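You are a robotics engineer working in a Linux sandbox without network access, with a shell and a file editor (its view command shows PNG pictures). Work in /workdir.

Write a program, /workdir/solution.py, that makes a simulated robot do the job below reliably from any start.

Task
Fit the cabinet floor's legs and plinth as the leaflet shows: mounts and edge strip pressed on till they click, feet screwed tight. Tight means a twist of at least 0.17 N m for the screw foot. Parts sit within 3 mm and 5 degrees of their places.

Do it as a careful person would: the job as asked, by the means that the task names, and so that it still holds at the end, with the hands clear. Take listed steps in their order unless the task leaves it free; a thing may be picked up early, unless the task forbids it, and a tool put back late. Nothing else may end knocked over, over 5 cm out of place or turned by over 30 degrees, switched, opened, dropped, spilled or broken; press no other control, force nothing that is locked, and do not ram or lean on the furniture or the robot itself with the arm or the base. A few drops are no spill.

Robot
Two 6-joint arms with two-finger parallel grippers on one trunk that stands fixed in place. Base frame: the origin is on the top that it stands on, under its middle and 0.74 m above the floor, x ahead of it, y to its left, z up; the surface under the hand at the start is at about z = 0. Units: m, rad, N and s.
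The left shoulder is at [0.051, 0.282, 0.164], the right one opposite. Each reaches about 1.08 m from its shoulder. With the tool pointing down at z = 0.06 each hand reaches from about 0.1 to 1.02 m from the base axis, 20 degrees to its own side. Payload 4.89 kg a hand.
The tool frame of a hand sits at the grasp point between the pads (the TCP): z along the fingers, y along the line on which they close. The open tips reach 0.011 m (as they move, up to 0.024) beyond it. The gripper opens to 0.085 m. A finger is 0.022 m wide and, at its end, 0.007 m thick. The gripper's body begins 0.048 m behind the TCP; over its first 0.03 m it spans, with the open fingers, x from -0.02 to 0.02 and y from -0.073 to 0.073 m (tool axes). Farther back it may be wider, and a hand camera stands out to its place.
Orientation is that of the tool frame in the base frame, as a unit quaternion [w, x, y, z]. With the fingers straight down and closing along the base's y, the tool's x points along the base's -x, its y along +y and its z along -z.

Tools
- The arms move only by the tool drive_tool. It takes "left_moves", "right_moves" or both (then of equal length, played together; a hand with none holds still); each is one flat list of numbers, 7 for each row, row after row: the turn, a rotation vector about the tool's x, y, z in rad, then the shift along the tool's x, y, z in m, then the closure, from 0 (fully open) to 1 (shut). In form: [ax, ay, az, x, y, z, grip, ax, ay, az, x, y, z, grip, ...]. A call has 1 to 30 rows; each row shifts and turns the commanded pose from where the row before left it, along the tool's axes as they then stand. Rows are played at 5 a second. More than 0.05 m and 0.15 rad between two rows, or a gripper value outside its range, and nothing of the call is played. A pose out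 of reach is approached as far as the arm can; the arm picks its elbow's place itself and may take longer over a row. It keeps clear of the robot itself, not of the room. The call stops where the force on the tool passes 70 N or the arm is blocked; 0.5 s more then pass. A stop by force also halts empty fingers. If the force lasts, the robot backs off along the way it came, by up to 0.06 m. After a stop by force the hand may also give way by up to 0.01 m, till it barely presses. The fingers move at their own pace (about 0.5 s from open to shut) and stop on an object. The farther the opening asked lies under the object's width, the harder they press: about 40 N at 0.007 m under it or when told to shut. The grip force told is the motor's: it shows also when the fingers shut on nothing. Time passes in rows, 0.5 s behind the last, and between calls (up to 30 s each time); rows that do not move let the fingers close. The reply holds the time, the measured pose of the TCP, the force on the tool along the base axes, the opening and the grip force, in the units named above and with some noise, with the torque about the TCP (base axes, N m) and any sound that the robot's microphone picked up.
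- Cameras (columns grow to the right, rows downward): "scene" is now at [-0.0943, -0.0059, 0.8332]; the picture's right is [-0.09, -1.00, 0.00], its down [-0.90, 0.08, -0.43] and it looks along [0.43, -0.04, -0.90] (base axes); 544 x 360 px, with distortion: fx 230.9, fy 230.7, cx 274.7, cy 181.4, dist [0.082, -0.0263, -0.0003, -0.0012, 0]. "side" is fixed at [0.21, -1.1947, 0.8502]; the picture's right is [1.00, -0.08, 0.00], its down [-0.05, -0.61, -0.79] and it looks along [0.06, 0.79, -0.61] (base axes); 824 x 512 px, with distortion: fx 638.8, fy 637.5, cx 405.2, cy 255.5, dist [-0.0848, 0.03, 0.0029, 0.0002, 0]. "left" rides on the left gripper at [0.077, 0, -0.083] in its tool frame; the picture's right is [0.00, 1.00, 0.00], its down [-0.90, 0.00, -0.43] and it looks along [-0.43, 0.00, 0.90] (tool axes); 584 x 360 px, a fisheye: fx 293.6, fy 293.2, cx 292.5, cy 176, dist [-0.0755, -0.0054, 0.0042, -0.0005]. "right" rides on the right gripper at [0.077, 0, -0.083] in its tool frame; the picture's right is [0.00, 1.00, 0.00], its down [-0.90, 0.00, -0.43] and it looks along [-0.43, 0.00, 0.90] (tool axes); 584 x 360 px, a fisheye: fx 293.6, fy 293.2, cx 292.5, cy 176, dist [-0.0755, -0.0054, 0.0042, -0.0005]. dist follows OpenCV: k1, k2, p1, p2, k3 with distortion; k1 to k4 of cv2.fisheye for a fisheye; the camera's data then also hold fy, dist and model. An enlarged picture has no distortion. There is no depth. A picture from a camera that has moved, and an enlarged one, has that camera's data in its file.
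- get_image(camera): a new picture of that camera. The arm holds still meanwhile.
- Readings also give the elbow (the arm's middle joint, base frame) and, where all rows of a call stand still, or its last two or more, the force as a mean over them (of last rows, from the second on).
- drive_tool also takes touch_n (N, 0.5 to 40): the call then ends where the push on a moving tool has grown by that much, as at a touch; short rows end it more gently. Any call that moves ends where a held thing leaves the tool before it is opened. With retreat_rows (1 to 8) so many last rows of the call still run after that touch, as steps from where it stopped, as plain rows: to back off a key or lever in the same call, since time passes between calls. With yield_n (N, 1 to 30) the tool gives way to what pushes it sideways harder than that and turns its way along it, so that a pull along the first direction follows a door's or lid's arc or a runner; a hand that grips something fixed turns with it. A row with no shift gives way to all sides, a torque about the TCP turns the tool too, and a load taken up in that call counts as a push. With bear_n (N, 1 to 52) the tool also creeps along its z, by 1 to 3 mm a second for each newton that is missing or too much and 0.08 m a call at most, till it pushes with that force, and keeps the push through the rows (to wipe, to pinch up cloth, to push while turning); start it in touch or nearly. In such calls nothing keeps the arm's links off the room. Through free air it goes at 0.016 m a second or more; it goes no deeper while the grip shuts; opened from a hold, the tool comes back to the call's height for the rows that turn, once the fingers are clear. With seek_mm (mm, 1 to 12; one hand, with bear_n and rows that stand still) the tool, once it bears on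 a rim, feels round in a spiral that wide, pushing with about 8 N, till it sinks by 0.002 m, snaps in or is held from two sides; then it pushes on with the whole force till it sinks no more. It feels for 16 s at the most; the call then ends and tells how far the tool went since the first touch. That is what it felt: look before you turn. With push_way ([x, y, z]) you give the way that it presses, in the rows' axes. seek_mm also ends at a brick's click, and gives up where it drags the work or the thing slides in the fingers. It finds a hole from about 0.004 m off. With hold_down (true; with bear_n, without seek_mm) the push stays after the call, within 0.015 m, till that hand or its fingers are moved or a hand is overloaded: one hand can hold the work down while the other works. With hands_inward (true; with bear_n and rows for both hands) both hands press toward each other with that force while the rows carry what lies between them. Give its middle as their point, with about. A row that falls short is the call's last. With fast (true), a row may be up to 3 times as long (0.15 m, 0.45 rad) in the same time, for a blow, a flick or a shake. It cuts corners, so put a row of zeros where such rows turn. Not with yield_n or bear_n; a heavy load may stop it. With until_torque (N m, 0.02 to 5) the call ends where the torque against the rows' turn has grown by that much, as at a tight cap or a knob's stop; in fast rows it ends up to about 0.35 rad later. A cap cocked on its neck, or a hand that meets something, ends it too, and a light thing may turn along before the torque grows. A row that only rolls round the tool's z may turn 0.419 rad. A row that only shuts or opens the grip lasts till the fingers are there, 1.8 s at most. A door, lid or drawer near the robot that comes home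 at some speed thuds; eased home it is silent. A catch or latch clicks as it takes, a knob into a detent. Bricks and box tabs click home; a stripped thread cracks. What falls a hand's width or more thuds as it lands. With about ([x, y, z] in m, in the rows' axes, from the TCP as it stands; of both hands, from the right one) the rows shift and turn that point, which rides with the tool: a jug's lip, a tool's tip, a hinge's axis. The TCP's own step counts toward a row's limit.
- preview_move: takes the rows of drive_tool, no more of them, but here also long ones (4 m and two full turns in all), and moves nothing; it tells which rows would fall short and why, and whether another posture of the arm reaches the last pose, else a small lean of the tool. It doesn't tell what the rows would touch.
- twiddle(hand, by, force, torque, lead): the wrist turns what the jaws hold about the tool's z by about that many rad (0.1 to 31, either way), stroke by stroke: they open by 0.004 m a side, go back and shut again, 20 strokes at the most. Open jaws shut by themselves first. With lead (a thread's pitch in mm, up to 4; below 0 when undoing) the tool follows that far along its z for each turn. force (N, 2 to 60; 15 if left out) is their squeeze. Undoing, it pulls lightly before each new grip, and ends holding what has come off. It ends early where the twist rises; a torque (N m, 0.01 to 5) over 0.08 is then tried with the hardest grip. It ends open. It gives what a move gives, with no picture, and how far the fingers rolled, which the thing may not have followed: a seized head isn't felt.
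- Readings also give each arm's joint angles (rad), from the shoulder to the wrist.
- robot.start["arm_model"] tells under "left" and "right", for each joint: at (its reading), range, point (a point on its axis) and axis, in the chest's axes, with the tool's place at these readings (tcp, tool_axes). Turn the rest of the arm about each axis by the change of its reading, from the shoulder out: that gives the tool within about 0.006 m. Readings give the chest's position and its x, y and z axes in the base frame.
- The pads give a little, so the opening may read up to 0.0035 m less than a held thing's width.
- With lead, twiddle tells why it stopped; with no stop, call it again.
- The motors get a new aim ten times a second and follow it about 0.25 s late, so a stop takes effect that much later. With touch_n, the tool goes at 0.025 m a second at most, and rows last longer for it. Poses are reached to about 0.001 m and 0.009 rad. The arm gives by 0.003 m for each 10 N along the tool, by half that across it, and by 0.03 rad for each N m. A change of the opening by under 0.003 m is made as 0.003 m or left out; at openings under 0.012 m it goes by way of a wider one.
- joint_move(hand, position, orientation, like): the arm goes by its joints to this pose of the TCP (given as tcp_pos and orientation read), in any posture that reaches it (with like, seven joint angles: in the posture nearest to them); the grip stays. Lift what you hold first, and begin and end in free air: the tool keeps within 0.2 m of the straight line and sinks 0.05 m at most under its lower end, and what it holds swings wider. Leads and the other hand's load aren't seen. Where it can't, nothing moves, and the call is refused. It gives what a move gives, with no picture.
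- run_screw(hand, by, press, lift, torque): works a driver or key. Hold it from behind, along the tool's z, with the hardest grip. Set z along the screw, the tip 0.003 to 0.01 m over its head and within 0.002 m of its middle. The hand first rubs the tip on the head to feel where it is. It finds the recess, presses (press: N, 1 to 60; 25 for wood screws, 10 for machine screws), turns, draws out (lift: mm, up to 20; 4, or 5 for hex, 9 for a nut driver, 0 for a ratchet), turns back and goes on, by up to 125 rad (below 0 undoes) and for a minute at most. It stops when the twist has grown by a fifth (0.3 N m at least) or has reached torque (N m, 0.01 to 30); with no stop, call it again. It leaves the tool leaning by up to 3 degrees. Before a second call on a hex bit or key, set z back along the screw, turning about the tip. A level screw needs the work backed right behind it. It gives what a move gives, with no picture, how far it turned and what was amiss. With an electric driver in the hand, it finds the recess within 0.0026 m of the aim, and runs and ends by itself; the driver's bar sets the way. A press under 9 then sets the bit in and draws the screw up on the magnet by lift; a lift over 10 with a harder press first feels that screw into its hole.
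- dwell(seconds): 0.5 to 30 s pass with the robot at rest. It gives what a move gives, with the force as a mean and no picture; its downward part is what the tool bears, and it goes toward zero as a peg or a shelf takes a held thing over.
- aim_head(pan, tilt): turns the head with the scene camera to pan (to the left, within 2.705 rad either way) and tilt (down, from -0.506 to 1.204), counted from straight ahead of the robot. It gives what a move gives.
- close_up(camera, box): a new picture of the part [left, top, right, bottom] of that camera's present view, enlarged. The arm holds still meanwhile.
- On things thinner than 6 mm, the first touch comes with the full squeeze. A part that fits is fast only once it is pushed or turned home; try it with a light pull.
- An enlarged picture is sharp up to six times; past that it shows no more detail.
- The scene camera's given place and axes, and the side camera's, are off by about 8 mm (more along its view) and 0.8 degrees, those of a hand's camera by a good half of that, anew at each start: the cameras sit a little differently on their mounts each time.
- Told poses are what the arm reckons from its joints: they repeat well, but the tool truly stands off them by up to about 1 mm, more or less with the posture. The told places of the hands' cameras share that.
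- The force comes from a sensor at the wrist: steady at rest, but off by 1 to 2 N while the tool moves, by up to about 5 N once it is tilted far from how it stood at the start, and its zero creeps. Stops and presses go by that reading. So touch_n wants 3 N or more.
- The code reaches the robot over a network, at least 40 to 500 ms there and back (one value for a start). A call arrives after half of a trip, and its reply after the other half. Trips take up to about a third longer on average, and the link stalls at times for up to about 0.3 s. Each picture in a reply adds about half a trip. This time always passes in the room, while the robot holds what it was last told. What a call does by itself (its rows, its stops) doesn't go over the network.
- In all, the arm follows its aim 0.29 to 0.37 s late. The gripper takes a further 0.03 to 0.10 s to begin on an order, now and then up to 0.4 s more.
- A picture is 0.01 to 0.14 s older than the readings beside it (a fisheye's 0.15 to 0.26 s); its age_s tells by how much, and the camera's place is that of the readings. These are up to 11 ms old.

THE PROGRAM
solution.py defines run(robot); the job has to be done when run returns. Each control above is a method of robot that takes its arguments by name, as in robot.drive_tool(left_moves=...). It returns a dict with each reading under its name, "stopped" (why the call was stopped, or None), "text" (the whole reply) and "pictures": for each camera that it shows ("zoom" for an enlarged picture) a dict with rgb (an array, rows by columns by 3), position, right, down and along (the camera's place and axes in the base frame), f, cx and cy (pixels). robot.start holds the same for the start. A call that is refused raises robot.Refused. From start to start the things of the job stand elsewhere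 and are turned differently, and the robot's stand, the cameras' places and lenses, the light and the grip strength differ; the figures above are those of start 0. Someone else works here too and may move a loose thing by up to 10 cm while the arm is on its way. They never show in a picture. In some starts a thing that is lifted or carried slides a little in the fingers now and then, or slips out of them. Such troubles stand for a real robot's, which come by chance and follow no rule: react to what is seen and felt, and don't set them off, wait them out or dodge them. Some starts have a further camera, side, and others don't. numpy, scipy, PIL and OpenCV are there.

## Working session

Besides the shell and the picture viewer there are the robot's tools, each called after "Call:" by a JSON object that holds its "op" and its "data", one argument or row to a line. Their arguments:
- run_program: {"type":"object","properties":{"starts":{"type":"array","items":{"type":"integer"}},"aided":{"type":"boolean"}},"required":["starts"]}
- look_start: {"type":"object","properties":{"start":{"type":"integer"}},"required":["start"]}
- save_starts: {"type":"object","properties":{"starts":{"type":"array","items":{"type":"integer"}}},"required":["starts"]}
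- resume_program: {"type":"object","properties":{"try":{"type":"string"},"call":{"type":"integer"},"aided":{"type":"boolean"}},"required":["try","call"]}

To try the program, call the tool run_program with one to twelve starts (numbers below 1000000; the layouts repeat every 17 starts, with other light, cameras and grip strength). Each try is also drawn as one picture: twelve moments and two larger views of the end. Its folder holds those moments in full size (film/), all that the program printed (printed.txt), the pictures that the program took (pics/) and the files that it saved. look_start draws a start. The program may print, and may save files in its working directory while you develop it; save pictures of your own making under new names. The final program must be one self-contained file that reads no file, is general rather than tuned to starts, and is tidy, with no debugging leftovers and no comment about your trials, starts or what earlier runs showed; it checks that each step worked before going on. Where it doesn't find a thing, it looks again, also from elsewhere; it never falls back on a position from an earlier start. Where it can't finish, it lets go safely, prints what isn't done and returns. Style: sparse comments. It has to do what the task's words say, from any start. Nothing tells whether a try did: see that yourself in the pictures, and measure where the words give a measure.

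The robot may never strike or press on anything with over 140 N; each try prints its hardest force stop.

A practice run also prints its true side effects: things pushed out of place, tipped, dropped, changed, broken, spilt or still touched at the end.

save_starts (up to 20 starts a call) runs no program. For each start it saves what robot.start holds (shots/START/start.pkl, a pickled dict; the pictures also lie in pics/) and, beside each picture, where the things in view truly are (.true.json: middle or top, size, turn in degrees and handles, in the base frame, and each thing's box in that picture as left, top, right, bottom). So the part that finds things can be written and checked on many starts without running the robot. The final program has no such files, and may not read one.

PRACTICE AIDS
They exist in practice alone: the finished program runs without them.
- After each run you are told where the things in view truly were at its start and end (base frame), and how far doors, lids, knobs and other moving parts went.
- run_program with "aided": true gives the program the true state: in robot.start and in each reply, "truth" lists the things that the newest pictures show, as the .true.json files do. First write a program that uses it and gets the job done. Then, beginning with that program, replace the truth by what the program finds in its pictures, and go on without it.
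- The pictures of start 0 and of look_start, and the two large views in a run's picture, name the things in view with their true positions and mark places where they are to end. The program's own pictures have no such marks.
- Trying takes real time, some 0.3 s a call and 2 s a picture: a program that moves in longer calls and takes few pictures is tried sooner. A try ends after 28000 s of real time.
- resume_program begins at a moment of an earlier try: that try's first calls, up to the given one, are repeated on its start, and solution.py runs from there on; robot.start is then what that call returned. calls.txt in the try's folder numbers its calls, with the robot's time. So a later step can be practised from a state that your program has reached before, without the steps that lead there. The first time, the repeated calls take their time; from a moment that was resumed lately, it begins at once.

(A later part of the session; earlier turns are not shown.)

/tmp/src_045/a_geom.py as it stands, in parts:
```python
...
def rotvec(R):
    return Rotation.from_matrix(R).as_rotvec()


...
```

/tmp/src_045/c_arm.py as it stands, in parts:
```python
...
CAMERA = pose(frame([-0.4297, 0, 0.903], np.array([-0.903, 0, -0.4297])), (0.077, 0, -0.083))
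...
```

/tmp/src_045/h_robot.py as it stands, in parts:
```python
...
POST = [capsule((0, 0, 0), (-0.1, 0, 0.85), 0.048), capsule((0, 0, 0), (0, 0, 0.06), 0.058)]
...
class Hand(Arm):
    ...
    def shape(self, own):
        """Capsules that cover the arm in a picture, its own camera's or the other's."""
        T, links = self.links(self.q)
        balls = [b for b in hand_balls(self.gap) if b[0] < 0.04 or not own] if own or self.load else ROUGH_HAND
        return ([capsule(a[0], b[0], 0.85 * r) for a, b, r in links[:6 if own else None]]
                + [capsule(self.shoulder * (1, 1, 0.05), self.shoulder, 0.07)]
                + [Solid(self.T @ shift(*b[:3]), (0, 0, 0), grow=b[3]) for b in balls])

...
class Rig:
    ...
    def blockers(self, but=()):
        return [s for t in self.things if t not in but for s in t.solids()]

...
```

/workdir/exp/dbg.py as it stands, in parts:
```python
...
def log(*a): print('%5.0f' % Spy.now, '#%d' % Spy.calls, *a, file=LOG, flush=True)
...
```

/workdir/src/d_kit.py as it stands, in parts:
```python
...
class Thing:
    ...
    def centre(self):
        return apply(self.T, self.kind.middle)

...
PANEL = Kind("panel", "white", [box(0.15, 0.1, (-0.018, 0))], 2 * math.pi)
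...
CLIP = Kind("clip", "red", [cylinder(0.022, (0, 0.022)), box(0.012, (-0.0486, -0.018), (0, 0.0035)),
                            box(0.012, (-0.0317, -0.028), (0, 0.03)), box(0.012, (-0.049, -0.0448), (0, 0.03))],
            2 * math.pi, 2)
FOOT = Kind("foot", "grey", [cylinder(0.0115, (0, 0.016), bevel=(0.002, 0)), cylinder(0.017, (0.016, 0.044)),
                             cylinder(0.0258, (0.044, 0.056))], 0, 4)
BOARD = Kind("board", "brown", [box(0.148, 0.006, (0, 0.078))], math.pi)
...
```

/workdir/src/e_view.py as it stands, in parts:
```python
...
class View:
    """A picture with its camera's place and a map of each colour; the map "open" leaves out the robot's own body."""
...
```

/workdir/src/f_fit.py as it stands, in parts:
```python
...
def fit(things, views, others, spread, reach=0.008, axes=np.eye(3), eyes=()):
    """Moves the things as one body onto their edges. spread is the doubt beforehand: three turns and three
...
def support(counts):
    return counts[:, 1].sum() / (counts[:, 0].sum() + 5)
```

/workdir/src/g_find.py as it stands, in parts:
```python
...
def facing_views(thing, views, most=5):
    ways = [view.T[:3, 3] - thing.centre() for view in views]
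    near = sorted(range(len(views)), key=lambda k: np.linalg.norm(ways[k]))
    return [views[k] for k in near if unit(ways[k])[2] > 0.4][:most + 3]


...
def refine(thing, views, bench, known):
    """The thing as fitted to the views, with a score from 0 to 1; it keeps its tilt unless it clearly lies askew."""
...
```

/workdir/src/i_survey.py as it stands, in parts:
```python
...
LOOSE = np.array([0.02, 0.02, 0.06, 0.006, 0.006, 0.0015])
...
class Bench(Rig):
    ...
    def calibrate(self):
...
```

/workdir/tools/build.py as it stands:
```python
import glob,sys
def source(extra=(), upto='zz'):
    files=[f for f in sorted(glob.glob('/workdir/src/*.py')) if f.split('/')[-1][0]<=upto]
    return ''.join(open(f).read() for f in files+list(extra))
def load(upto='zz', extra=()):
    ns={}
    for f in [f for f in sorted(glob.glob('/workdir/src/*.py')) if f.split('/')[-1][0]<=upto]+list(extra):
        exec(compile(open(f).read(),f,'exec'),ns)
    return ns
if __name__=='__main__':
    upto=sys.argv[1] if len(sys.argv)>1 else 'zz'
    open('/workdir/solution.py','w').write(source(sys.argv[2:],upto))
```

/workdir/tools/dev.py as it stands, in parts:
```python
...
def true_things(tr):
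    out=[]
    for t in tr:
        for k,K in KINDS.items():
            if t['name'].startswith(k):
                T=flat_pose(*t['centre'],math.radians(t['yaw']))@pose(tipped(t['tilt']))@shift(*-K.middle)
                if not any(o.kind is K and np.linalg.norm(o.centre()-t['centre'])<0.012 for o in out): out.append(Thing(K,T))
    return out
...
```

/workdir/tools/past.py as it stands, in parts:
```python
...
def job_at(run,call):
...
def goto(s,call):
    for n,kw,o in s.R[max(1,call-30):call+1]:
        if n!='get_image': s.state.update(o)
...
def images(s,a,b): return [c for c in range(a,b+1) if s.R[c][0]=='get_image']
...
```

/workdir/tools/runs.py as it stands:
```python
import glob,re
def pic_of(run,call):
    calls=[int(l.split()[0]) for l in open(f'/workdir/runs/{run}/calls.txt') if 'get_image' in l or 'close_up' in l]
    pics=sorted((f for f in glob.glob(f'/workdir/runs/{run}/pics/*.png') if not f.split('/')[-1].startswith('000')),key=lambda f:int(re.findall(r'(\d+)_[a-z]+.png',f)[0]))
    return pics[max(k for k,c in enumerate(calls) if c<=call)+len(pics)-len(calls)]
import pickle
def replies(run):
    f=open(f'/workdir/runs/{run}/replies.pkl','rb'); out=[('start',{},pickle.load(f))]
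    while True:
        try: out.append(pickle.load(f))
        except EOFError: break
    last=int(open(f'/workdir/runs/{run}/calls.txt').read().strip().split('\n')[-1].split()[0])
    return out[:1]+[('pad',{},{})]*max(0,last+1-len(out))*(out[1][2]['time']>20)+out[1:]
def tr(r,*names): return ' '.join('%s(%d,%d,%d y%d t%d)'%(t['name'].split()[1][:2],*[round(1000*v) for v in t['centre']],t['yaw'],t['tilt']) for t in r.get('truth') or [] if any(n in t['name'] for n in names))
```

```bash
cd /workdir; for r in 74 75 69; do echo == $r; grep -E "SETBACK|XDROP|review|search|next_move|true_up|relatch|cpu" runs/046_start$r/log.txt | cut -c1-170 | head -48; done
```

```text
== 74
  152 #56 review board True err (-0.3,0.3,0.2) yaw -0.0 tilt 0.1/0 z [0. 0. 1.] 
  152 #56 next_move right mount (108.3,82.7,19.3) cost 4.6 w34 lean 30,33 detour to (428.9,214.8,11.1) 
  166 #59 take SETBACK the right arm found no free way
  178 #63 review mount True err (-0.3,0.1,-0.3) yaw -0.0 tilt 94.9/95 z [-0.3  1.  -0.1] 
  188 #68 review mount True err (0.4,-0.4,0.6) yaw -0.3 tilt 108.6/108 z [ 0.9  0.1 -0.3] 
  218 #74 review mount True err (-0.3,0.2,-0.1) yaw -0.4 tilt 93.0/94 z [-1.   0.2 -0.1] [12.2s]
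  226 #78 review mount True err (-0.7,-0.0,-0.2) yaw 0.0 tilt 94.8/95 z [-0.7 -0.7 -0.1] 
  237 #84 review strip True err (-0.5,-0.2,-0.2) yaw 0.0 tilt 0.3/0 z [0. 0. 1.] [2.2s]
  247 #88 review clip True err (-0.4,-0.7,-0.8) yaw 0.2 tilt 0.3/0 z [-0. -0.  1.] 
  254 #92 review clip True err (-1.3,-0.5,-0.4) yaw -0.3 tilt 0.5/0 z [-0.  0.  1.] 
  261 #96 review foot True err (-0.6,0.6,-0.5) yaw 0.0 tilt 0.5/0 z [-0.  0.  1.] 
  267 #100 review foot True err (-0.1,-0.6,-0.4) yaw 0.0 tilt 72.1/72 z [-0.1 -0.9  0.3] 
  274 #104 review foot True err (-0.0,-0.2,-0.8) yaw 0.0 tilt 0.7/0 z [-0. -0.  1.] 
  285 #110 review board True err (-0.4,0.1,0.1) yaw 0.0 tilt 0.3/0 z [-0.  0.  1.] 
  294 #114 review foot True err (-0.1,-0.3,-0.6) yaw 0.0 tilt 72.2/73 z [-1.  -0.1  0.3] 
  294 #114 next_move left mount (111.3,286.0,19.8) cost 4.7 w34 lean 50,46 FINAL to (353.3,42.4,20.6) 
  354 #143 next_move right mount (109.7,82.1,19.7) cost 4.6 w34 lean 30,33 detour to (540.0,-430.3,11.1) 
  388 #157 next_move right mount (540.3,-418.9,27.7) cost 1.5 w34 lean 18,15 FINAL to (249.7,39.8,21.3) 
  432 #182 next_move left mount (368.4,-282.4,25.6) cost 4.2 w34 lean 27,54 detour to (430.3,220.0,11.1) 
  466 #196 next_move left mount (424.0,220.1,27.3) cost 1.5 w34 lean 17,15 FINAL to (357.8,-167.7,21.4) 
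  509 #221 next_move left mount (247.7,-323.8,33.9) cost 3.9 w34 lean 11,55 detour to (585.2,408.9,11.1) 
  542 #235 next_move left mount (579.4,400.1,27.2) cost 1.5 w34 lean 17,15 FINAL to (253.4,-169.1,21.7) 
  589 #262 next_move left clip (545.6,258.3,14.2) cost 1.8 w44 lean 0,0 FINAL to (353.7,42.8,26.2) 
  604 #269 seat SETBACK the left arm was held up (stopped in row 5 (left hand): the held thing left the tool; the commanded pose is now the measured one)
  612 #273 search clip True [3.8s]
  628 #280 review strip True err (-0.1,0.5,0.6) yaw -0.2 tilt 0.3/0 z [0. 0. 1.] [2.4s]
  637 #284 review clip True err (-1.4,-0.1,-0.8) yaw -0.3 tilt 0.5/0 z [-0.  0.  1.] 
  644 #288 review foot True err (-0.6,0.4,-0.9) yaw 0.0 tilt 0.2/0 z [-0. -0.  1.] 
  652 #292 review foot True err (-0.1,-0.2,-0.1) yaw 0.0 tilt 71.9/72 z [-0.1 -0.9  0.3] 
  659 #296 review foot True err (0.0,-0.0,-1.5) yaw 0.0 tilt 1.0/0 z [-0. -0.  1.] 
  671 #302 review board True err (0.1,0.1,-0.3) yaw 0.0 tilt 0.1/0 z [0. 0. 1.] 
  679 #306 review foot True err (-0.3,-0.2,-0.5) yaw 0.0 tilt 72.4/73 z [-1.  -0.1  0.3] 
  679 #306 next_move right clip (446.6,-534.1,14.2) cost 1.9 w44 lean 0,0 FINAL to (353.7,42.8,26.2) 
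  716 #326 next_move NONE 
  728 #331 review clip True err (-1.0,-0.1,1.6) yaw -0.8 tilt 173.9/171 z [ 0.1  0.  -1. ] 
  728 #331 next_move NONE 
  734 #334 review clip True err (-1.6,-0.8,-0.4) yaw 0.3 tilt 170.6/171 z [ 0.2  0.  -1. ] 
  734 #334 next_move NONE 
  740 #337 review clip True err (-1.7,-0.8,-0.7) yaw 0.3 tilt 170.3/171 z [ 0.2  0.  -1. ] 
  740 #337 next_move NONE 
  746 #340 review clip True err (-1.6,-0.6,-0.7) yaw 0.3 tilt 170.3/171 z [ 0.2  0.  -1. ] 
  746 #340 next_move NONE 
  751 #343 review clip True err (-1.3,-0.4,0.1) yaw 0.3 tilt 170.4/171 z [ 0.2  0.  -1. ] 
  751 #343 next_move NONE 
  757 #346 review clip True err (-1.4,-0.6,-0.2) yaw 0.4 tilt 170.3/171 z [ 0.2  0.  -1. ] 
  757 #346 next_move NONE 
  763 #349 review clip True err (-1.3,-0.6,-0.1) yaw 0.4 tilt 170.8/171 z [ 0.2  0.  -1. ] 
  763 #349 next_move NONE 
== 75
  163 #87 review strip True err (0.1,-0.7,0.3) yaw -0.1 tilt 0.3/0 z [-0.  0.  1.] 
  163 #87 next_move right mount (444.5,-578.3,20.2) cost 3.8 w34 lean 22,44 detour to (528.9,-594.8,11.1) 
  188 #100 next_move right mount (520.8,-600.4,27.6) cost 1.5 w34 lean 17,15 FINAL to (403.5,-41.1,22.6) 
  238 #135 next_move right mount (171.6,253.5,21.0) cost 3.8 w34 lean 14,54 detour to (528.9,-594.8,11.1) 
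  256 #142 take SETBACK the right arm was held up (stopped in row 6 (right hand): the held thing left the tool; the commanded pose is now the measured one)
  267 #145 search mount True 
  284 #157 review board True err (-1.0,0.2,1.0) yaw -0.0 tilt 0.2/0 z [-0.  0.  1.] 
  300 #171 review mount True err (-2.9,-1.2,2.8) yaw -0.3 tilt 111.4/112 z [-0.8 -0.4 -0.4] 
  313 #176 review mount True err (-0.1,-0.3,0.1) yaw -0.3 tilt 95.6/95 z [-0.6  0.8 -0.1] 
  319 #180 review clip True err (-0.7,-0.2,-0.5) yaw -0.6 tilt 0.9/0 z [-0.  0.  1.] 
  332 #185 review foot True err (0.8,-0.9,-0.4) yaw 0.0 tilt 0.4/0 z [0. 0. 1.] 
  346 #199 review foot True err (-2.7,-0.2,0.6) yaw 0.0 tilt 0.2/0 z [-0.  0.  1.] 
  361 #213 review foot True err (-1.4,-0.5,1.3) yaw 0.0 tilt 0.2/0 z [-0. -0.  1.] 
  366 #217 review foot True err (1.2,0.2,-1.0) yaw 0.0 tilt 0.3/0 z [ 0. -0.  1.] 
  375 #223 review strip True err (0.3,-0.4,-0.1) yaw -0.1 tilt 0.4/0 z [0. 0. 1.] [2.1s]
  384 #227 review clip True err (-0.3,-0.5,-0.2) yaw -0.2 tilt 0.2/0 z [-0. -0.  1.] 
  384 #227 next_move left mount (413.9,137.7,20.1) cost 4.2 w34 lean 23,44 detour to (454.8,331.1,11.1) [3.3s]
  424 #256 next_move left mount (460.1,342.4,27.8) cost 1.5 w34 lean 17,15 FINAL to (422.0,-143.3,22.6) 
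  485 #306 next_move left mount (215.1,-388.2,29.8) cost 7.8 w10 lean 40,56 detour to (669.7,236.8,21.3) 
  505 #318 take SETBACK a mount was not gripped well
  529 #332 review board True err (-1.1,-0.1,1.2) yaw 0.0 tilt 0.3/0 z [-0. -0.  1.] 
  544 #346 review mount True err (-3.4,-0.7,3.6) yaw 0.1 tilt 110.9/112 z [-0.8 -0.5 -0.4] 
  562 #360 review clip True err (-3.5,-0.8,0.6) yaw -0.4 tilt 0.4/0 z [-0.  0.  1.] 
  571 #364 review foot True err (-0.1,-0.7,-0.8) yaw 0.0 tilt 0.2/0 z [0. 0. 1.] 
  586 #378 review foot True err (-2.8,-0.4,0.5) yaw 0.0 tilt 0.3/0 z [0. 0. 1.] 
  601 #392 review foot True err (-1.6,-0.6,0.9) yaw 0.0 tilt 0.0/0 z [-0.  0.  1.] 
  606 #396 review foot True err (0.9,-0.4,-1.4) yaw 0.0 tilt 0.2/0 z [0. 0. 1.] 
  615 #402 review strip True err (0.2,-0.1,0.0) yaw -0.2 tilt 0.4/0 z [0. 0. 1.] [2.3s]
  624 #406 review clip True err (-0.1,-0.6,-0.2) yaw -0.3 tilt 0.5/0 z [-0. -0.  1.] 
  634 #410 review mount False err (-67.7,-304.8,0.1) yaw 12.3 tilt 105.0/105 z [ 0.1  1.  -0.3] 
  636 #412 search mount True 
  636 #412 next_move right mount (116.7,237.3,24.1) cost 6.8 w34 lean 42,62 detour to (520.0,-589.7,11.1) [2.5s]
  668 #426 next_move right mount (519.9,-598.7,27.6) cost 1.6 w34 lean 17,15 FINAL to (195.1,-76.0,23.9) 
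  718 #460 next_move right mount (210.6,-390.7,29.6) cost 24.8 w10 lean 42,55 detour to (196.8,-669.7,21.3) 
  734 #467 take SETBACK a mount was not gripped well
  753 #484 review board True err (-1.5,-1.3,1.9) yaw -0.1 tilt 0.2/0 z [-0.  0.  1.] 
  760 #488 review mount True err (0.2,-1.1,-1.1) yaw 0.5 tilt 107.2/108 z [-0.8 -0.6 -0.3] 
  772 #497 review clip True err (-2.4,-0.9,1.3) yaw -0.3 tilt 0.5/0 z [-0.  0.  1.] 
  779 #501 review foot True err (0.2,-0.6,-0.6) yaw 0.0 tilt 0.1/0 z [0. 0. 1.] 
  794 #515 review foot True err (-2.6,-0.3,0.9) yaw 0.0 tilt 0.4/0 z [0. 0. 1.] 
  809 #529 review foot True err (-1.6,-0.8,1.2) yaw 0.0 tilt 0.1/0 z [0. 0. 1.] 
  814 #533 review foot True err (0.5,-0.6,-2.4) yaw 0.0 tilt 0.5/0 z [-0.  0.  1.] 
  824 #539 review strip True err (-0.2,0.2,0.0) yaw 0.1 tilt 0.1/0 z [ 0. -0.  1.] [2.3s]
  833 #543 review clip True err (-0.2,-0.6,-0.1) yaw -0.2 tilt 0.3/0 z [-0. -0.  1.] 
  833 #543 next_move right mount (211.2,-392.1,23.9) cost 25.3 w10 lean 43,60 detour to (196.8,-669.7,21.3) 
  859 #556 next_move right mount (179.7,-659.7,19.4) cost 3.9 w34 lean 0,63 detour to (520.0,-610.3,11.1) 
  885 #570 next_move right mount (520.7,-599.7,27.6) cost 1.6 w34 lean 18,15 FINAL to (214.0,-177.5,23.1) 
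  917 #595 seat SETBACK the mount has shifted too far in the fingers
== 69
   76 #37 next_move left mount (442.8,280.1,19.2) cost 3.6 w34 lean 41,54 FINAL to (341.5,-143.8,20.0) 
  158 #66 next_move right mount (297.2,-362.0,19.2) cost 4.3 w34 lean 35,62 FINAL to (136.8,-96.9,20.8) 
  216 #95 next_move right mount (343.4,300.9,18.9) cost 3.3 w34 lean 20,43 detour to (591.1,245.2,11.1) [3.3s]
  251 #109 next_move left mount (600.0,239.7,27.1) cost 1.5 w34 lean 17,15 FINAL to (318.2,-245.5,20.5) 
  298 #135 next_move left mount (194.1,-359.7,19.0) cost 22.8 w58 lean 20,20 detour to (583.2,249.7,21.3) 
  332 #150 next_move left mount (600.3,240.6,19.4) cost 3.2 w34 lean 21,43 detour to (591.1,245.2,11.1) 
  356 #163 next_move left mount (600.3,239.6,27.3) cost 1.5 w34 lean 17,15 FINAL to (113.1,-197.4,21.1) 
  404 #191 next_move left clip (476.7,163.6,13.0) cost 1.8 w44 lean 0,0 FINAL to (317.9,-244.7,25.4) 
  438 #211 next_move right clip (511.9,-504.8,12.3) cost 2.1 w44 lean 0,0 FINAL to (113.3,-197.4,26.2) 
  455 #218 take SETBACK a clip was not gripped well
  472 #226 review board True err (-0.2,-0.4,-0.4) yaw 0.0 tilt 0.1/0 z [0. 0. 1.] 
  486 #233 review strip True err (-0.7,0.4,-0.7) yaw -0.3 tilt 0.1/0 z [0. 0. 1.] [2.2s]
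  494 #237 review clip False err (-9.7,65.3,-2.3) yaw -5.6 tilt 0.3/0 z [0. 0. 1.] 
  500 #241 search clip True [3.4s]
  509 #245 review foot True err (-1.0,-0.0,-1.3) yaw 0.0 tilt 0.2/0 z [0. 0. 1.] 
  515 #249 review foot True err (-0.6,0.0,-1.2) yaw 0.0 tilt 0.1/0 z [-0.  0.  1.] 
  522 #253 review foot True err (-0.4,-0.0,-1.3) yaw 0.0 tilt 0.1/0 z [ 0. -0.  1.] 
  527 #257 review foot True err (-0.7,-0.1,-0.3) yaw 0.0 tilt 179.6/180 z [-0. -0. -1.] 
  527 #257 next_move right clip (521.7,-569.9,13.9) cost 1.7 w44 lean 0,0 FINAL to (113.3,-197.4,26.2) 
  562 #277 next_move right foot (195.0,158.0,26.7) cost 1.1 w51 lean 0,0 FINAL to (342.2,-143.9,54.7) 
  584 #287 XDROP foot (317.5,-13.6,182.8) 0.0439
  584 #287 seat SETBACK dropped on purpose
  586 #289 search foot True 
  599 #296 review board True err (-0.5,-0.3,-0.3) yaw -0.1 tilt 0.2/0 z [ 0. -0.  1.] 
  614 #303 review strip True err (-0.6,0.1,-0.6) yaw -0.3 tilt 0.1/0 z [0. 0. 1.] [2.1s]
  622 #307 review foot True err (-1.0,-0.3,-0.8) yaw 0.0 tilt 0.3/0 z [0. 0. 1.] 
  629 #311 review foot True err (-0.4,-0.1,-1.9) yaw 0.0 tilt 0.3/0 z [ 0. -0.  1.] 
  635 #315 review foot True err (-0.7,0.3,0.1) yaw 0.0 tilt 179.5/180 z [-0. -0. -1.] 
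  635 #315 next_move right foot (342.0,-594.3,27.2) cost 1.1 w51 lean 0,0 FINAL to (342.2,-143.9,54.7) 
  738 #366 next_move right foot (318.1,-14.4,27.8) cost 1.0 w51 lean 0,0 FINAL to (137.5,-96.0,55.5) 
  865 #432 relatch (138.2,-95.1,82.0) loose 0 
  865 #432 next_move right foot (107.6,224.9,26.1) cost 1.0 w51 lean 0,0 FINAL to (317.9,-245.6,54.8) 
  971 #483 next_move right foot (191.3,-578.7,28.1) cost 23.9 w34 lean 43,65 detour to (523.1,-526.7,11.2) 
 1004 #497 next_move right foot (500.1,-540.1,19.0) cost 2.8 w51 lean 22,50 FINAL to (113.8,-196.5,55.6) 
 1108 #547 next_move left board (339.5,59.7,46.7) cost 1.1 w12 lean 0,0 FINAL to (207.4,-258.1,28.0) 
 1125 #556 XDROP board (238.8,-224.9,204.2) 0.012
 1125 #556 seat SETBACK dropped on purpose
 1144 #569 review board True err (-0.1,0.2,-0.6) yaw -0.0 tilt 0.3/0 z [0. 0. 1.] 
 1161 #575 review strip True err (-0.5,-0.6,-0.8) yaw -0.3 tilt 0.0/0 z [-0. -0.  1.] [16.3s]
 1161 #575 next_move left board (337.9,59.2,46.4) cost 1.2 w12 lean 0,0 FINAL to (207.4,-258.1,28.0) 
 1216 #601 next_move left strip (487.5,-268.6,7.2) cost 1.7 w18 lean 0,6 FINAL to (205.4,-263.7,92.8) 
 1234 #610 XDROP strip (377.4,-285.5,171.9) 0.0109
 1234 #610 seat SETBACK dropped on purpose
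 1237 #612 search strip True 
 1244 #616 review strip True err (6.6,11.7,-1.5) yaw 0.2 tilt 175.2/171 z [-0.  -0.1 -1. ] 
 1244 #616 next_move left strip (453.6,-337.3,19.5) cost 12.9 w18 lean 5,90 FINAL to (427.5,250.0,329.2) 
 1392 #694 true_up False fl(229,-170,12 t0) cl(315,-260,41 t0) cl(111,-211,41 t0) bo(207,-259,69 t0) mo(319,-246,41 t0) mo(139,-95,41 t0) mo(343,-145,41 t0) mo(115,-196,4
 1398 #698 true_up True fl(229,-170,12 t0) cl(315,-260,41 t0) cl(111,-211,41 t0) bo(207,-259,69 t0) mo(319,-246,41 t0) mo(139,-95,41 t0) mo(343,-145,41 t0) mo(115,-196,41
```

```bash
cd /workdir && for r in 75; do echo == $r; grep -E "SETBACK|XDROP|review (clip|mount)|search|next_move|true_up|relatch|cpu" runs/046_start$r/log.txt | cut -c1-150 | sed -n '22,70p'; done; echo == 71;  grep -E "SETBACK|XDROP|search|next_move|cpu" runs/046_start71/log.txt | cut -c1-150 | tail -22; for r in 68 69 70 72 73; do tail -1 runs/046_start$r/log.txt; done
```

```text
== 75
  734 #467 take SETBACK a mount was not gripped well
  760 #488 review mount True err (0.2,-1.1,-1.1) yaw 0.5 tilt 107.2/108 z [-0.8 -0.6 -0.3] 
  772 #497 review clip True err (-2.4,-0.9,1.3) yaw -0.3 tilt 0.5/0 z [-0.  0.  1.] 
  833 #543 review clip True err (-0.2,-0.6,-0.1) yaw -0.2 tilt 0.3/0 z [-0. -0.  1.] 
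  833 #543 next_move right mount (211.2,-392.1,23.9) cost 25.3 w10 lean 43,60 detour to (196.8,-669.7,21.3) 
  859 #556 next_move right mount (179.7,-659.7,19.4) cost 3.9 w34 lean 0,63 detour to (520.0,-610.3,11.1) 
  885 #570 next_move right mount (520.7,-599.7,27.6) cost 1.6 w34 lean 18,15 FINAL to (214.0,-177.5,23.1) 
  917 #595 seat SETBACK the mount has shifted too far in the fingers
  971 #631 review mount True err (-2.0,-0.0,8.1) yaw 0.6 tilt 0.6/0 z [-0.  0.  1.] 
  981 #640 review clip True err (-2.3,-0.2,1.7) yaw -0.6 tilt 0.8/0 z [-0.  0.  1.] 
 1043 #686 review clip True err (0.2,-0.8,-0.7) yaw -0.3 tilt 0.2/0 z [-0.  0.  1.] 
 1043 #686 next_move left mount (618.0,339.0,39.1) cost 1.4 w34 lean 1,0 FINAL to (211.7,-178.1,24.2) 
 1110 #737 next_move left clip (542.7,215.8,16.7) cost 1.5 w44 lean 1,0 FINAL to (402.1,-41.7,28.6) 
 1124 #744 take SETBACK the left arm was held up (stopped in row 5 (left hand): the held thing left the tool; the commanded pose is now the measured o
 1126 #746 search clip True 
 1209 #813 review clip True err (-0.2,-0.7,0.1) yaw -0.1 tilt 0.3/0 z [-0. -0.  1.] 
 1209 #813 next_move right clip (621.8,-477.7,15.1) cost 1.9 w44 lean 15,15 FINAL to (402.1,-41.7,28.6) 
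 1251 #843 next_move NONE [2.3s]
 1262 #848 review clip True err (-0.8,-0.1,0.3) yaw -0.8 tilt 0.4/0 z [0. 0. 1.] 
 1262 #848 next_move right clip (543.2,215.9,15.3) cost 1.7 w44 lean 0,0 FINAL to (196.6,-73.7,27.9) 
 1321 #893 next_move right foot (288.9,-288.4,29.4) cost 1.0 w51 lean 0,0 FINAL to (404.7,-41.3,57.4) [2.1s]
 1341 #903 XDROP foot (401.0,-82.3,196.2) 0.0441
 1341 #903 seat SETBACK dropped on purpose
 1343 #905 search foot True 
 1403 #950 next_move right foot (399.7,-99.6,51.2) cost 1.1 w51 lean 0,0 FINAL to (404.7,-41.3,57.4) 
 1538 #1025 relatch (404.9,-41.1,84.7) loose 0 
 1538 #1025 next_move right foot (366.6,-595.0,27.6) cost 1.0 w51 lean 0,0 FINAL to (421.5,-143.7,56.4) 
 1676 #1100 relatch (421.1,-143.1,83.9) loose 0 
 1676 #1100 next_move right foot (292.8,340.7,28.7) cost 1.1 w51 lean 1,0 FINAL to (197.0,-74.6,56.2) 
 1785 #1160 next_move left foot (88.3,104.1,28.9) cost 1.1 w51 lean 0,0 FINAL to (214.3,-177.5,56.0) 
 1915 #1245 next_move left board (340.0,58.8,48.1) cost 1.1 w12 lean 0,0 FINAL to (292.9,-20.1,31.3) 
 1956 #1275 next_move left strip (340.4,-357.1,7.4) cost 1.8 w18 lean 1,6 FINAL to (291.1,-14.4,95.9) 
 1976 #1285 XDROP strip (360.1,-251.5,166.6) 0.0107
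 1976 #1285 seat SETBACK dropped on purpose
 1982 #1288 search strip True 
 1994 #1294 next_move left strip (360.0,-252.1,10.7) cost 1.5 w18 lean 0,6 FINAL to (291.1,-14.4,95.9) 
 2088 #1361 true_up True fl(308,-109,12 t0) cl(195,-59,41 t1) cl(402,-26,41 t1) bo(293,-19,69 t1) mo(197,-74,41 t0) mo(404,-41,41 t0) mo(420,-144,41 t
 2094 #1363 cpu 164.496504842
== 71
  463 #245 search foot True 
  502 #269 next_move left foot (421.0,327.3,26.9) cost 1.1 w51 lean 0,0 FINAL to (381.9,-44.8,56.0) 
  600 #318 next_move right foot (454.1,-485.6,27.6) cost 1.1 w51 lean 0,0 FINAL to (276.2,-44.3,54.7) 
  734 #384 next_move right foot (158.5,271.6,27.0) cost 1.0 w51 lean 0,0 FINAL to (381.6,-253.6,56.1) 
  748 #391 take SETBACK a foot was not gripped well
  793 #413 search foot True 
  799 #417 next_move right foot (107.5,280.7,27.6) cost 1.4 w51 lean 0,0 FINAL to (381.6,-253.6,56.1) 
  912 #469 next_move right foot (191.8,-505.0,26.3) cost 2.1 w51 lean 28,27 FINAL to (277.5,-254.8,54.3) 
 1043 #534 next_move right board (340.1,60.4,46.7) cost 1.1 w12 lean 0,0 FINAL to (239.0,-150.5,29.7) 
 1082 #559 next_move right strip (340.6,-358.9,7.8) cost 1.7 w18 lean 0,6 FINAL to (233.2,-150.7,93.9) 
 1102 #568 XDROP strip (314.6,-253.6,187.9) 0.0108
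 1102 #568 seat SETBACK dropped on purpose
 1204 #589 search strip False [83.3s]
 1331 #603 search strip False [103.5s]
 1436 #617 search strip False [79.6s]
 1514 #627 search strip False [83.8s]
 1592 #639 search strip False [77.4s]
 1665 #649 search strip False [81.7s]
 1739 #659 search strip False [88.4s]
 1822 #669 search strip False [107.6s]
 1914 #679 search strip False [135.7s]
 1950 #681 cpu 927.257350359
 1320 #589 cpu 82.084503129
 1403 #699 cpu 109.174408105
 1232 #606 cpu 139.419034569
 1405 #634 cpu 101.175424451
 1107 #587 cpu 108.96000776
```

```bash
cd /workdir && cat > exp/o1.py <<'EOF'
import sys; sys.path[:0]=['/workdir/tools']
from past import *
np.set_printoptions(precision=2,suppress=True,linewidth=170)
for run in sys.argv[1:]:
    s=job_at(run,0); out={0:[],1:[]}
    for c in images(s,1,len(s.R)-1):
        goto(s,c); n,kw,o=s.R[c]; h=s.hands[kw['camera']=='right']; p=o['pictures'][h.side]
        T=h.T@CAMERA; R=np.column_stack([p['right'],p['down'],p['along']]); u,_,vt=np.linalg.svd(R)
        out[kw['camera']=='right'].append(np.r_[1000*(p['position']-T[:3,3]),1000*T[:3,:3].T@(p['position']-T[:3,3]),1000*rotvec(T[:3,:3].T@u@vt),1000*rotvec(u@vt@T[:3,:3].T)])
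    for k,h in enumerate(s.hands):
        a=np.array(out[k]); print(run,h.side,len(a),'offset',1000*h.offset,'| world',np.median(a[:,:3],0),a[:,:3].std(0),'cam',np.median(a[:,3:6],0),a[:,3:6].std(0),'rot',np.median(a[:,6:9],0),a[:,6:9].std(0),'rotw',np.median(a[:,9:],0),a[:,9:].std(0))
EOF
OMP_NUM_THREADS=1 python exp/o1.py 046_start75 046_start74 046_start68; grep -n CAMERA src/c_arm.py; grep -E "survey|follow_panel" runs/046_start75/log.txt | head -12 | cut -c1-400
```

```text
046_start75 left 299 offset [ 2.47  0.5  -2.65] | world [ 0.59 -0.08 -2.69] [1.33 1.39 0.88] cam [0.38 0.21 3.  ] [0.61 0.61 0.31] rot [-1.49  0.09 -0.12] [1.12 1.19 0.94] rotw [-1.66  0.36  0.38] [0.96 0.86 0.91]
046_start75 right 165 offset [ 0.3 -0.1 -0.2] | world [ 0.5  -0.07 -0.44] [0.19 0.18 0.17] cam [-0.15  0.15  0.41] [0.41 0.36 0.23] rot [-0.42 -0.45 -0.31] [1.38 1.2  0.89] rotw [-1.38  0.23  0.35] [0.88 0.92 0.85]
046_start74 left 68 offset [-1.2 -0.1  0.9] | world [-1.29 -0.19  0.89] [0.22 0.2  0.19] cam [-0.17  0.14 -0.88] [0.86 1.   0.42] rot [ 0.02  0.22 -0.12] [1.67 1.39 1.12] rotw [0.91 1.85 0.12] [0.82 0.88 0.87]
046_start74 right 64 offset [-0.2  0.4 -0.8] | world [-0.46  0.4  -0.68] [0.21 0.2  0.19] cam [-0.07 -0.26  0.76] [0.4  0.42 0.23] rot [-0.62 -0.53  0.15] [1.56 1.45 1.01] rotw [ 0.57  1.74 -0.04] [0.96 0.91 0.79]
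046_start68 left 86 offset [-0.6  0.5  0.6] | world [-0.76  0.45  0.66] [0.17 0.22 0.17] cam [-0.33  0.1  -0.49] [0.72 0.62 0.31] rot [-0.74  0.55 -1.03] [0.9  1.02 0.9 ] rotw [-0.01 -0.49  1.38] [1.01 0.86 0.82]
046_start68 right 72 offset [-0.4  0.6 -0.6] | world [ 0.06  0.39 -0.63] [0.31 0.25 0.2 ] cam [-0.29 -0.44  0.48] [0.43 0.28 0.19] rot [-0.29  0.12 -1.07] [1.07 1.03 0.77] rotw [ 0.21 -0.62  1.23] [0.78 1.05 0.78]
7:CAMERA = pose(frame([-0.4297, 0, 0.903], np.array([-0.903, 0, -0.4297])), (0.077, 0, -0.083))
  148 #81 survey pa90(308.6,-109.8,13.6) bo84(339.8,60.2,47.8) le93(636,-216,133.3) bl86(299.8,184.2,12.1) bl76(298.8,-484.4,12.5) mo90(444.5,-578.3,20.2) mo88(171.6,253.5,21) mo84(215.1,-390.8,25.5) mo83(413.2,139.7,19.4) cl79(544.2,216.6,14.4) fo88(365.3,-594.8,28.8) fo82(88,106.6,27.5) fo82(292.4,340.9,29.3) fo78(287.1,-289.7,30.8) ca65(730.5,-693.8,30) st78(337.2,-361.2,9.2) cl73(621.4,-477.4,
  204 #108 follow_panel True err (-0.2,-0.4,1.9) yaw -0.4 tilt 0.1/0 at (309.8,-109.4,22.9) -170.4 
  218 #118 follow_panel True err (-0.8,-1.1,2.4) yaw -0.5 tilt 0.1/0 at (309.2,-110.1,23.4) -170.5 
  224 #126 follow_panel True err (-0.7,-1.1,2.5) yaw -0.4 tilt 0.1/0 at (309.3,-110.1,23.5) -170.4 
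  238 #135 follow_panel True err (-0.1,-0.4,1.8) yaw -0.5 tilt 0.1/0 at (309.9,-109.4,22.8) -170.5 
  447 #274 follow_panel True err (-2.9,-1.0,2.3) yaw -0.5 tilt 0.2/0 at (307.2,-110.0,23.3) -170.5 
  460 #283 follow_panel True err (-2.3,-0.5,1.8) yaw -0.5 tilt 0.1/0 at (307.7,-109.5,22.8) -170.5 
  466 #291 follow_panel True err (-2.2,-0.4,1.9) yaw -0.5 tilt 0.1/0 at (307.8,-109.4,22.9) -170.5 
  485 #306 follow_panel True err (-2.8,-1.0,2.6) yaw -0.5 tilt 0.2/0 at (307.2,-110.0,23.6) -170.5 
  685 #434 follow_panel True err (0.4,-0.2,2.3) yaw -0.5 tilt 0.3/0 at (310.5,-109.2,23.3) -170.5 
  698 #443 follow_panel True err (-2.0,-0.2,2.6) yaw -0.6 tilt 0.0/0 at (308.0,-109.2,23.6) -170.6 
  704 #451 follow_panel True err (-2.1,-0.3,2.8) yaw -0.6 tilt 0.1/0 at (307.9,-109.2,23.8) -170.6 
```

```bash
cd /workdir && cat > exp/o2.py <<'EOF'
import sys; sys.path[:0]=['/workdir/tools']
from past import *
np.set_printoptions(precision=2,suppress=True,linewidth=170)
def va(s,call,mode):
    goto(s,call); n,kw,o=s.R[call]
    h=s.hands[kw['camera']=='right']; p=dict(o['pictures'][h.side]); p['rgb']=cv2.imread(pic_of(s.run,call))[:,:,::-1]; p['position']=p['position']-h.offset
    v=View(p,h.eye,POST+h.shape(True)+h.other.shape(False)); T=h.T@CAMERA
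    if mode==1: v.told[:3,3]=T[:3,3]
    if mode==2: v.told=T
    return v
for run in sys.argv[1:]:
    line=run
    for mode in 0,1,2:
        s=job_at(run,0); last=min([int(l.split()[1][1:]) for l in open(f'runs/{run}/log.txt') if ' survey ' in l])
        for h in s.hands: h.eye.T=np.eye(4)
        cs=images(s,1,last); s.views=[va(s,c,mode) for c in cs]
        tr=true_things([t for c in cs for t in s.R[c][2].get('truth') or []]); P=[t for t in tr if t.kind is PANEL][0]
        s.panel.T=P.T.copy(); s.things=[s.panel]+[t for t in tr if t.kind is BOARD]
        s.calibrate(); sup=support(fit([s.panel],s.views,s.blockers([s.panel]),LOOSE,0.004))
        E=[]
        for t in tr:
            if t.kind in (FOOT,CLIP) and t.T[2,2]>0.99:
                x=refine(Thing(t.kind,t.T),facing_views(t,s.views),s.top,[k for k in tr if k is not t]); E.append(np.r_[1000*(x.centre()-t.centre()),x.score])
        E=np.array(E); line+=' | %.3f %s %.2f %.3f'%(sup,1000*(s.panel.centre()-P.centre()),np.sqrt((E[:,:3].var(0)).sum()),E[:,3].mean())
    print(line,flush=True)
EOF
(OMP_NUM_THREADS=1 python exp/o2.py 046_start75 046_start74 046_start68 046_start69 > /tmp/a.txt &  OMP_NUM_THREADS=1 python exp/o2.py 046_start70 046_start71 046_start72 046_start73 > /tmp/b.txt; wait); cat /tmp/a.txt /tmp/b.txt; cat > exp/o3.py <<'EOF'
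import sys,pickle,glob; sys.path[:0]=['/workdir/tools']
from past import *
out=[]
for f in glob.glob('shots/*/start.pkl'):
    st=pickle.load(open(f,'rb'))
    for side in 'left','right':
        h=Hand(side,None,st); p=st['pictures'][side]; R=np.column_stack([p['right'],p['down'],p['along']]); u,_,vt=np.linalg.svd(R)
        out.append((1000*np.linalg.norm(h.offset),1000*np.linalg.norm(rotvec((h.T@CAMERA)[:3,:3].T@u@vt)),p['f'],p.get('model'),p['rgb'].shape,f.split('/')[1]))
print(len(out)); print(sorted(out,key=lambda o:-o[0])[:8]); print(sorted(out,key=lambda o:-o[1])[:3]); print(set((o[3],o[4]) for o in out),min(o[2] for o in out),max(o[2] for o in out))
EOF
python exp/o3.py
```

```text
046_start75 | 0.974 [-2.23 -0.82  3.06] 2.53 0.755 | 0.996 [-0.84 -0.85  0.41] 0.96 0.763 | 0.996 [-0.73 -0.53  0.2 ] 1.12 0.763
046_start74 | 0.994 [-0.68  0.38 -0.32] 1.03 0.801 | 0.993 [-0.41  0.38 -0.41] 1.03 0.805 | 0.994 [ 0.11  0.1  -0.19] 1.10 0.798
046_start68 | 0.987 [-0.18 -0.5  -0.72] 0.60 0.819 | 0.987 [-0.24 -0.43 -0.58] 0.74 0.812 | 0.989 [-0.55 -0.33 -0.44] 0.73 0.822
046_start69 | 0.996 [-0.5   0.16 -0.92] 1.15 0.820 | 0.996 [-0.46  0.14 -0.84] 1.15 0.822 | 0.997 [ 0.55  0.26 -0.94] 1.06 0.825
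046_start70 | 0.993 [ 0.01  0.28 -1.01] 1.19 0.781 | 0.993 [ 0.02  0.26 -1.03] 1.12 0.781 | 0.993 [-0.15 -0.09 -0.79] 0.94 0.783
046_start71 | 0.995 [ 0.29  0.33 -0.23] 0.70 0.809 | 0.996 [ 0.48  0.43 -0.41] 0.71 0.811 | 0.995 [ 0.02  0.27 -0.4 ] 0.64 0.808
046_start72 | 0.996 [ 0.9   0.38 -0.29] 1.25 0.836 | 0.997 [ 0.95  0.2  -0.55] 1.29 0.843 | 0.995 [ 0.62  0.3  -0.35] 1.21 0.839
046_start73 | 0.993 [ 0.38 -0.22 -0.75] 1.33 0.848 | 0.993 [ 0.55 -0.21 -0.22] 1.16 0.846 | 0.992 [ 0.19  0.12 -0.58] 1.01 0.849
154
[(np.float64(4.149801026248641), np.float64(1.5188914321114992), 293.6, 'fisheye', (360, 584, 3), '5005'), (np.float64(2.05456897395686), np.float64(1.6922461813812089), 293.6, 'fisheye', (360, 584, 3), '5045'), (np.float64(2.051828452868296), np.float64(2.207459653736883), 293.6, 'fisheye', (360, 584, 3), '5026'), (np.float64(1.9339653874301252), np.float64(1.3235591817456656), 293.6, 'fisheye', (360, 584, 3), '5012'), (np.float64(1.857417562100601), np.float64(1.5837610921021257), 293.6, 'fisheye', (360, 584, 3), '5006'), (np.float64(1.8145857756740194), np.float64(2.2361051008974946), 293.6, 'fisheye', (360, 584, 3), '5040'), (np.float64(1.7549928774783956), np.float64(1.4181456420810412), 293.6, 'fisheye', (360, 584, 3), '5017'), (np.float64(1.7437161751425019), np.float64(1.6867010729001952), 293.6, 'fisheye', (360, 584, 3), '5023')]
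[(np.float64(1.551999034341826), np.float64(3.933567754125373), 293.6, 'fisheye', (360, 584, 3), '5032'), (np.float64(1.2477926081739765), np.float64(3.5959070280154823), 293.6, 'fisheye', (360, 584, 3), '5052'), (np.float64(0.7000000000000023), np.float64(3.466797346120456), 293.6, 'fisheye', (360, 584, 3), '6')]
{('fisheye', (360, 584, 3))} 293.6 293.6
```

```bash
cd /workdir && cat > exp/o4.py <<'EOF'
import sys; sys.path[:0]=['/workdir/tools']
from past import *
np.set_printoptions(precision=2,suppress=True,linewidth=170)
for run in sys.argv[1:]:
    s=job_at(run,0); out={0:[],1:[]}
    for c in images(s,1,len(s.R)-1):
        goto(s,c); n,kw,o=s.R[c]; h=s.hands[kw['camera']=='right']; p=o['pictures'][h.side]
        T=h.T@CAMERA; R=np.column_stack([p['right'],p['down'],p['along']]); u,_,vt=np.linalg.svd(R)
        out[kw['camera']=='right'].append(np.r_[1000*(p['position']-T[:3,3]),1000*rotvec(u@vt@T[:3,:3].T),c])
    for k,h in enumerate(s.hands):
        a=np.array(out[k]); d=a[:,:6]-np.median(a[:,:6],0); e=np.linalg.norm(d[:,:3],axis=1); r=np.linalg.norm(d[:,3:],axis=1)
        print(run,h.side[0],len(a),np.sort(e)[-3:],a[np.argsort(e)[-3:],6],np.sort(r)[-3:],a[np.argsort(r)[-3:],6])
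EOF
OMP_NUM_THREADS=1 python exp/o4.py 046_start{68,69,70,71,72,73,74} 041_start{44,45,46}
```

```text
046_start68 l 86 [0.54 0.56 0.59] [ 21.  74. 180.] [2.59 2.71 2.79] [258. 328. 330.]
046_start68 r 72 [0.74 0.88 0.94] [534. 583. 550.] [2.7  2.8  2.88] [151. 564. 178.]
046_start69 l 87 [0.56 0.59 0.62] [563. 612. 603.] [2.94 3.01 3.03] [626.  46.  33.]
046_start69 r 99 [0.56 0.56 0.74] [259. 291. 235.] [2.63 2.67 3.12] [249. 435. 241.]
046_start70 l 95 [0.6  0.66 0.75] [517. 604.  22.] [2.51 2.79 2.91] [520.  22. 429.]
046_start70 r 67 [0.55 0.57 0.71] [ 29. 485. 161.] [2.34 2.37 3.07] [234. 114.  56.]
046_start71 l 92 [0.56 0.61 0.64] [291.  41. 108.] [2.64 2.71 3.09] [247. 679.  70.]
046_start71 r 108 [0.55 0.55 0.57] [585. 417. 441.] [2.56 2.8  2.9 ] [593. 164. 396.]
046_start72 l 66 [0.54 0.61 0.69] [473. 532. 530.] [2.35 2.48 3.25] [33. 37. 98.]
046_start72 r 112 [0.57 0.58 0.64] [ 78. 595. 161.] [2.51 2.64 2.93] [  4.  71. 117.]
046_start73 l 87 [0.62 0.63 0.65] [ 31. 251.  87.] [2.68 2.71 2.74] [544.  31. 186.]
046_start73 r 70 [0.52 0.53 0.57] [199. 262. 553.] [2.53 2.77 2.92] [153.  14.  16.]
046_start74 l 68 [0.63 0.66 0.81] [ 40. 124.  56.] [2.64 2.64 2.76] [ 74.   9. 117.]
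046_start74 r 64 [0.57 0.57 0.61] [152. 211. 341.] [2.46 2.46 2.56] [334. 335. 290.]
041_start44 l 69 [0.73 0.77 0.79] [ 13. 466.   9.] [2.64 2.97 3.05] [311. 535. 508.]
041_start44 r 69 [0.58 0.59 0.66] [399. 225. 207.] [2.27 2.49 2.54] [266. 196. 257.]
041_start45 l 92 [0.57 0.64 0.68] [163.   7. 455.] [2.48 2.49 2.76] [  4. 397.  45.]
041_start45 r 42 [0.45 0.48 0.68] [349. 280. 346.] [2.27 2.66 3.23] [164. 190. 346.]
041_start46 l 75 [0.64 0.82 1.32] [237. 325. 193.] [2.65 2.73 2.76] [396. 346.  52.]
041_start46 r 47 [0.54 0.57 0.6 ] [446. 192. 400.] [2.56 2.76 2.85] [50. 90. 93.]
```

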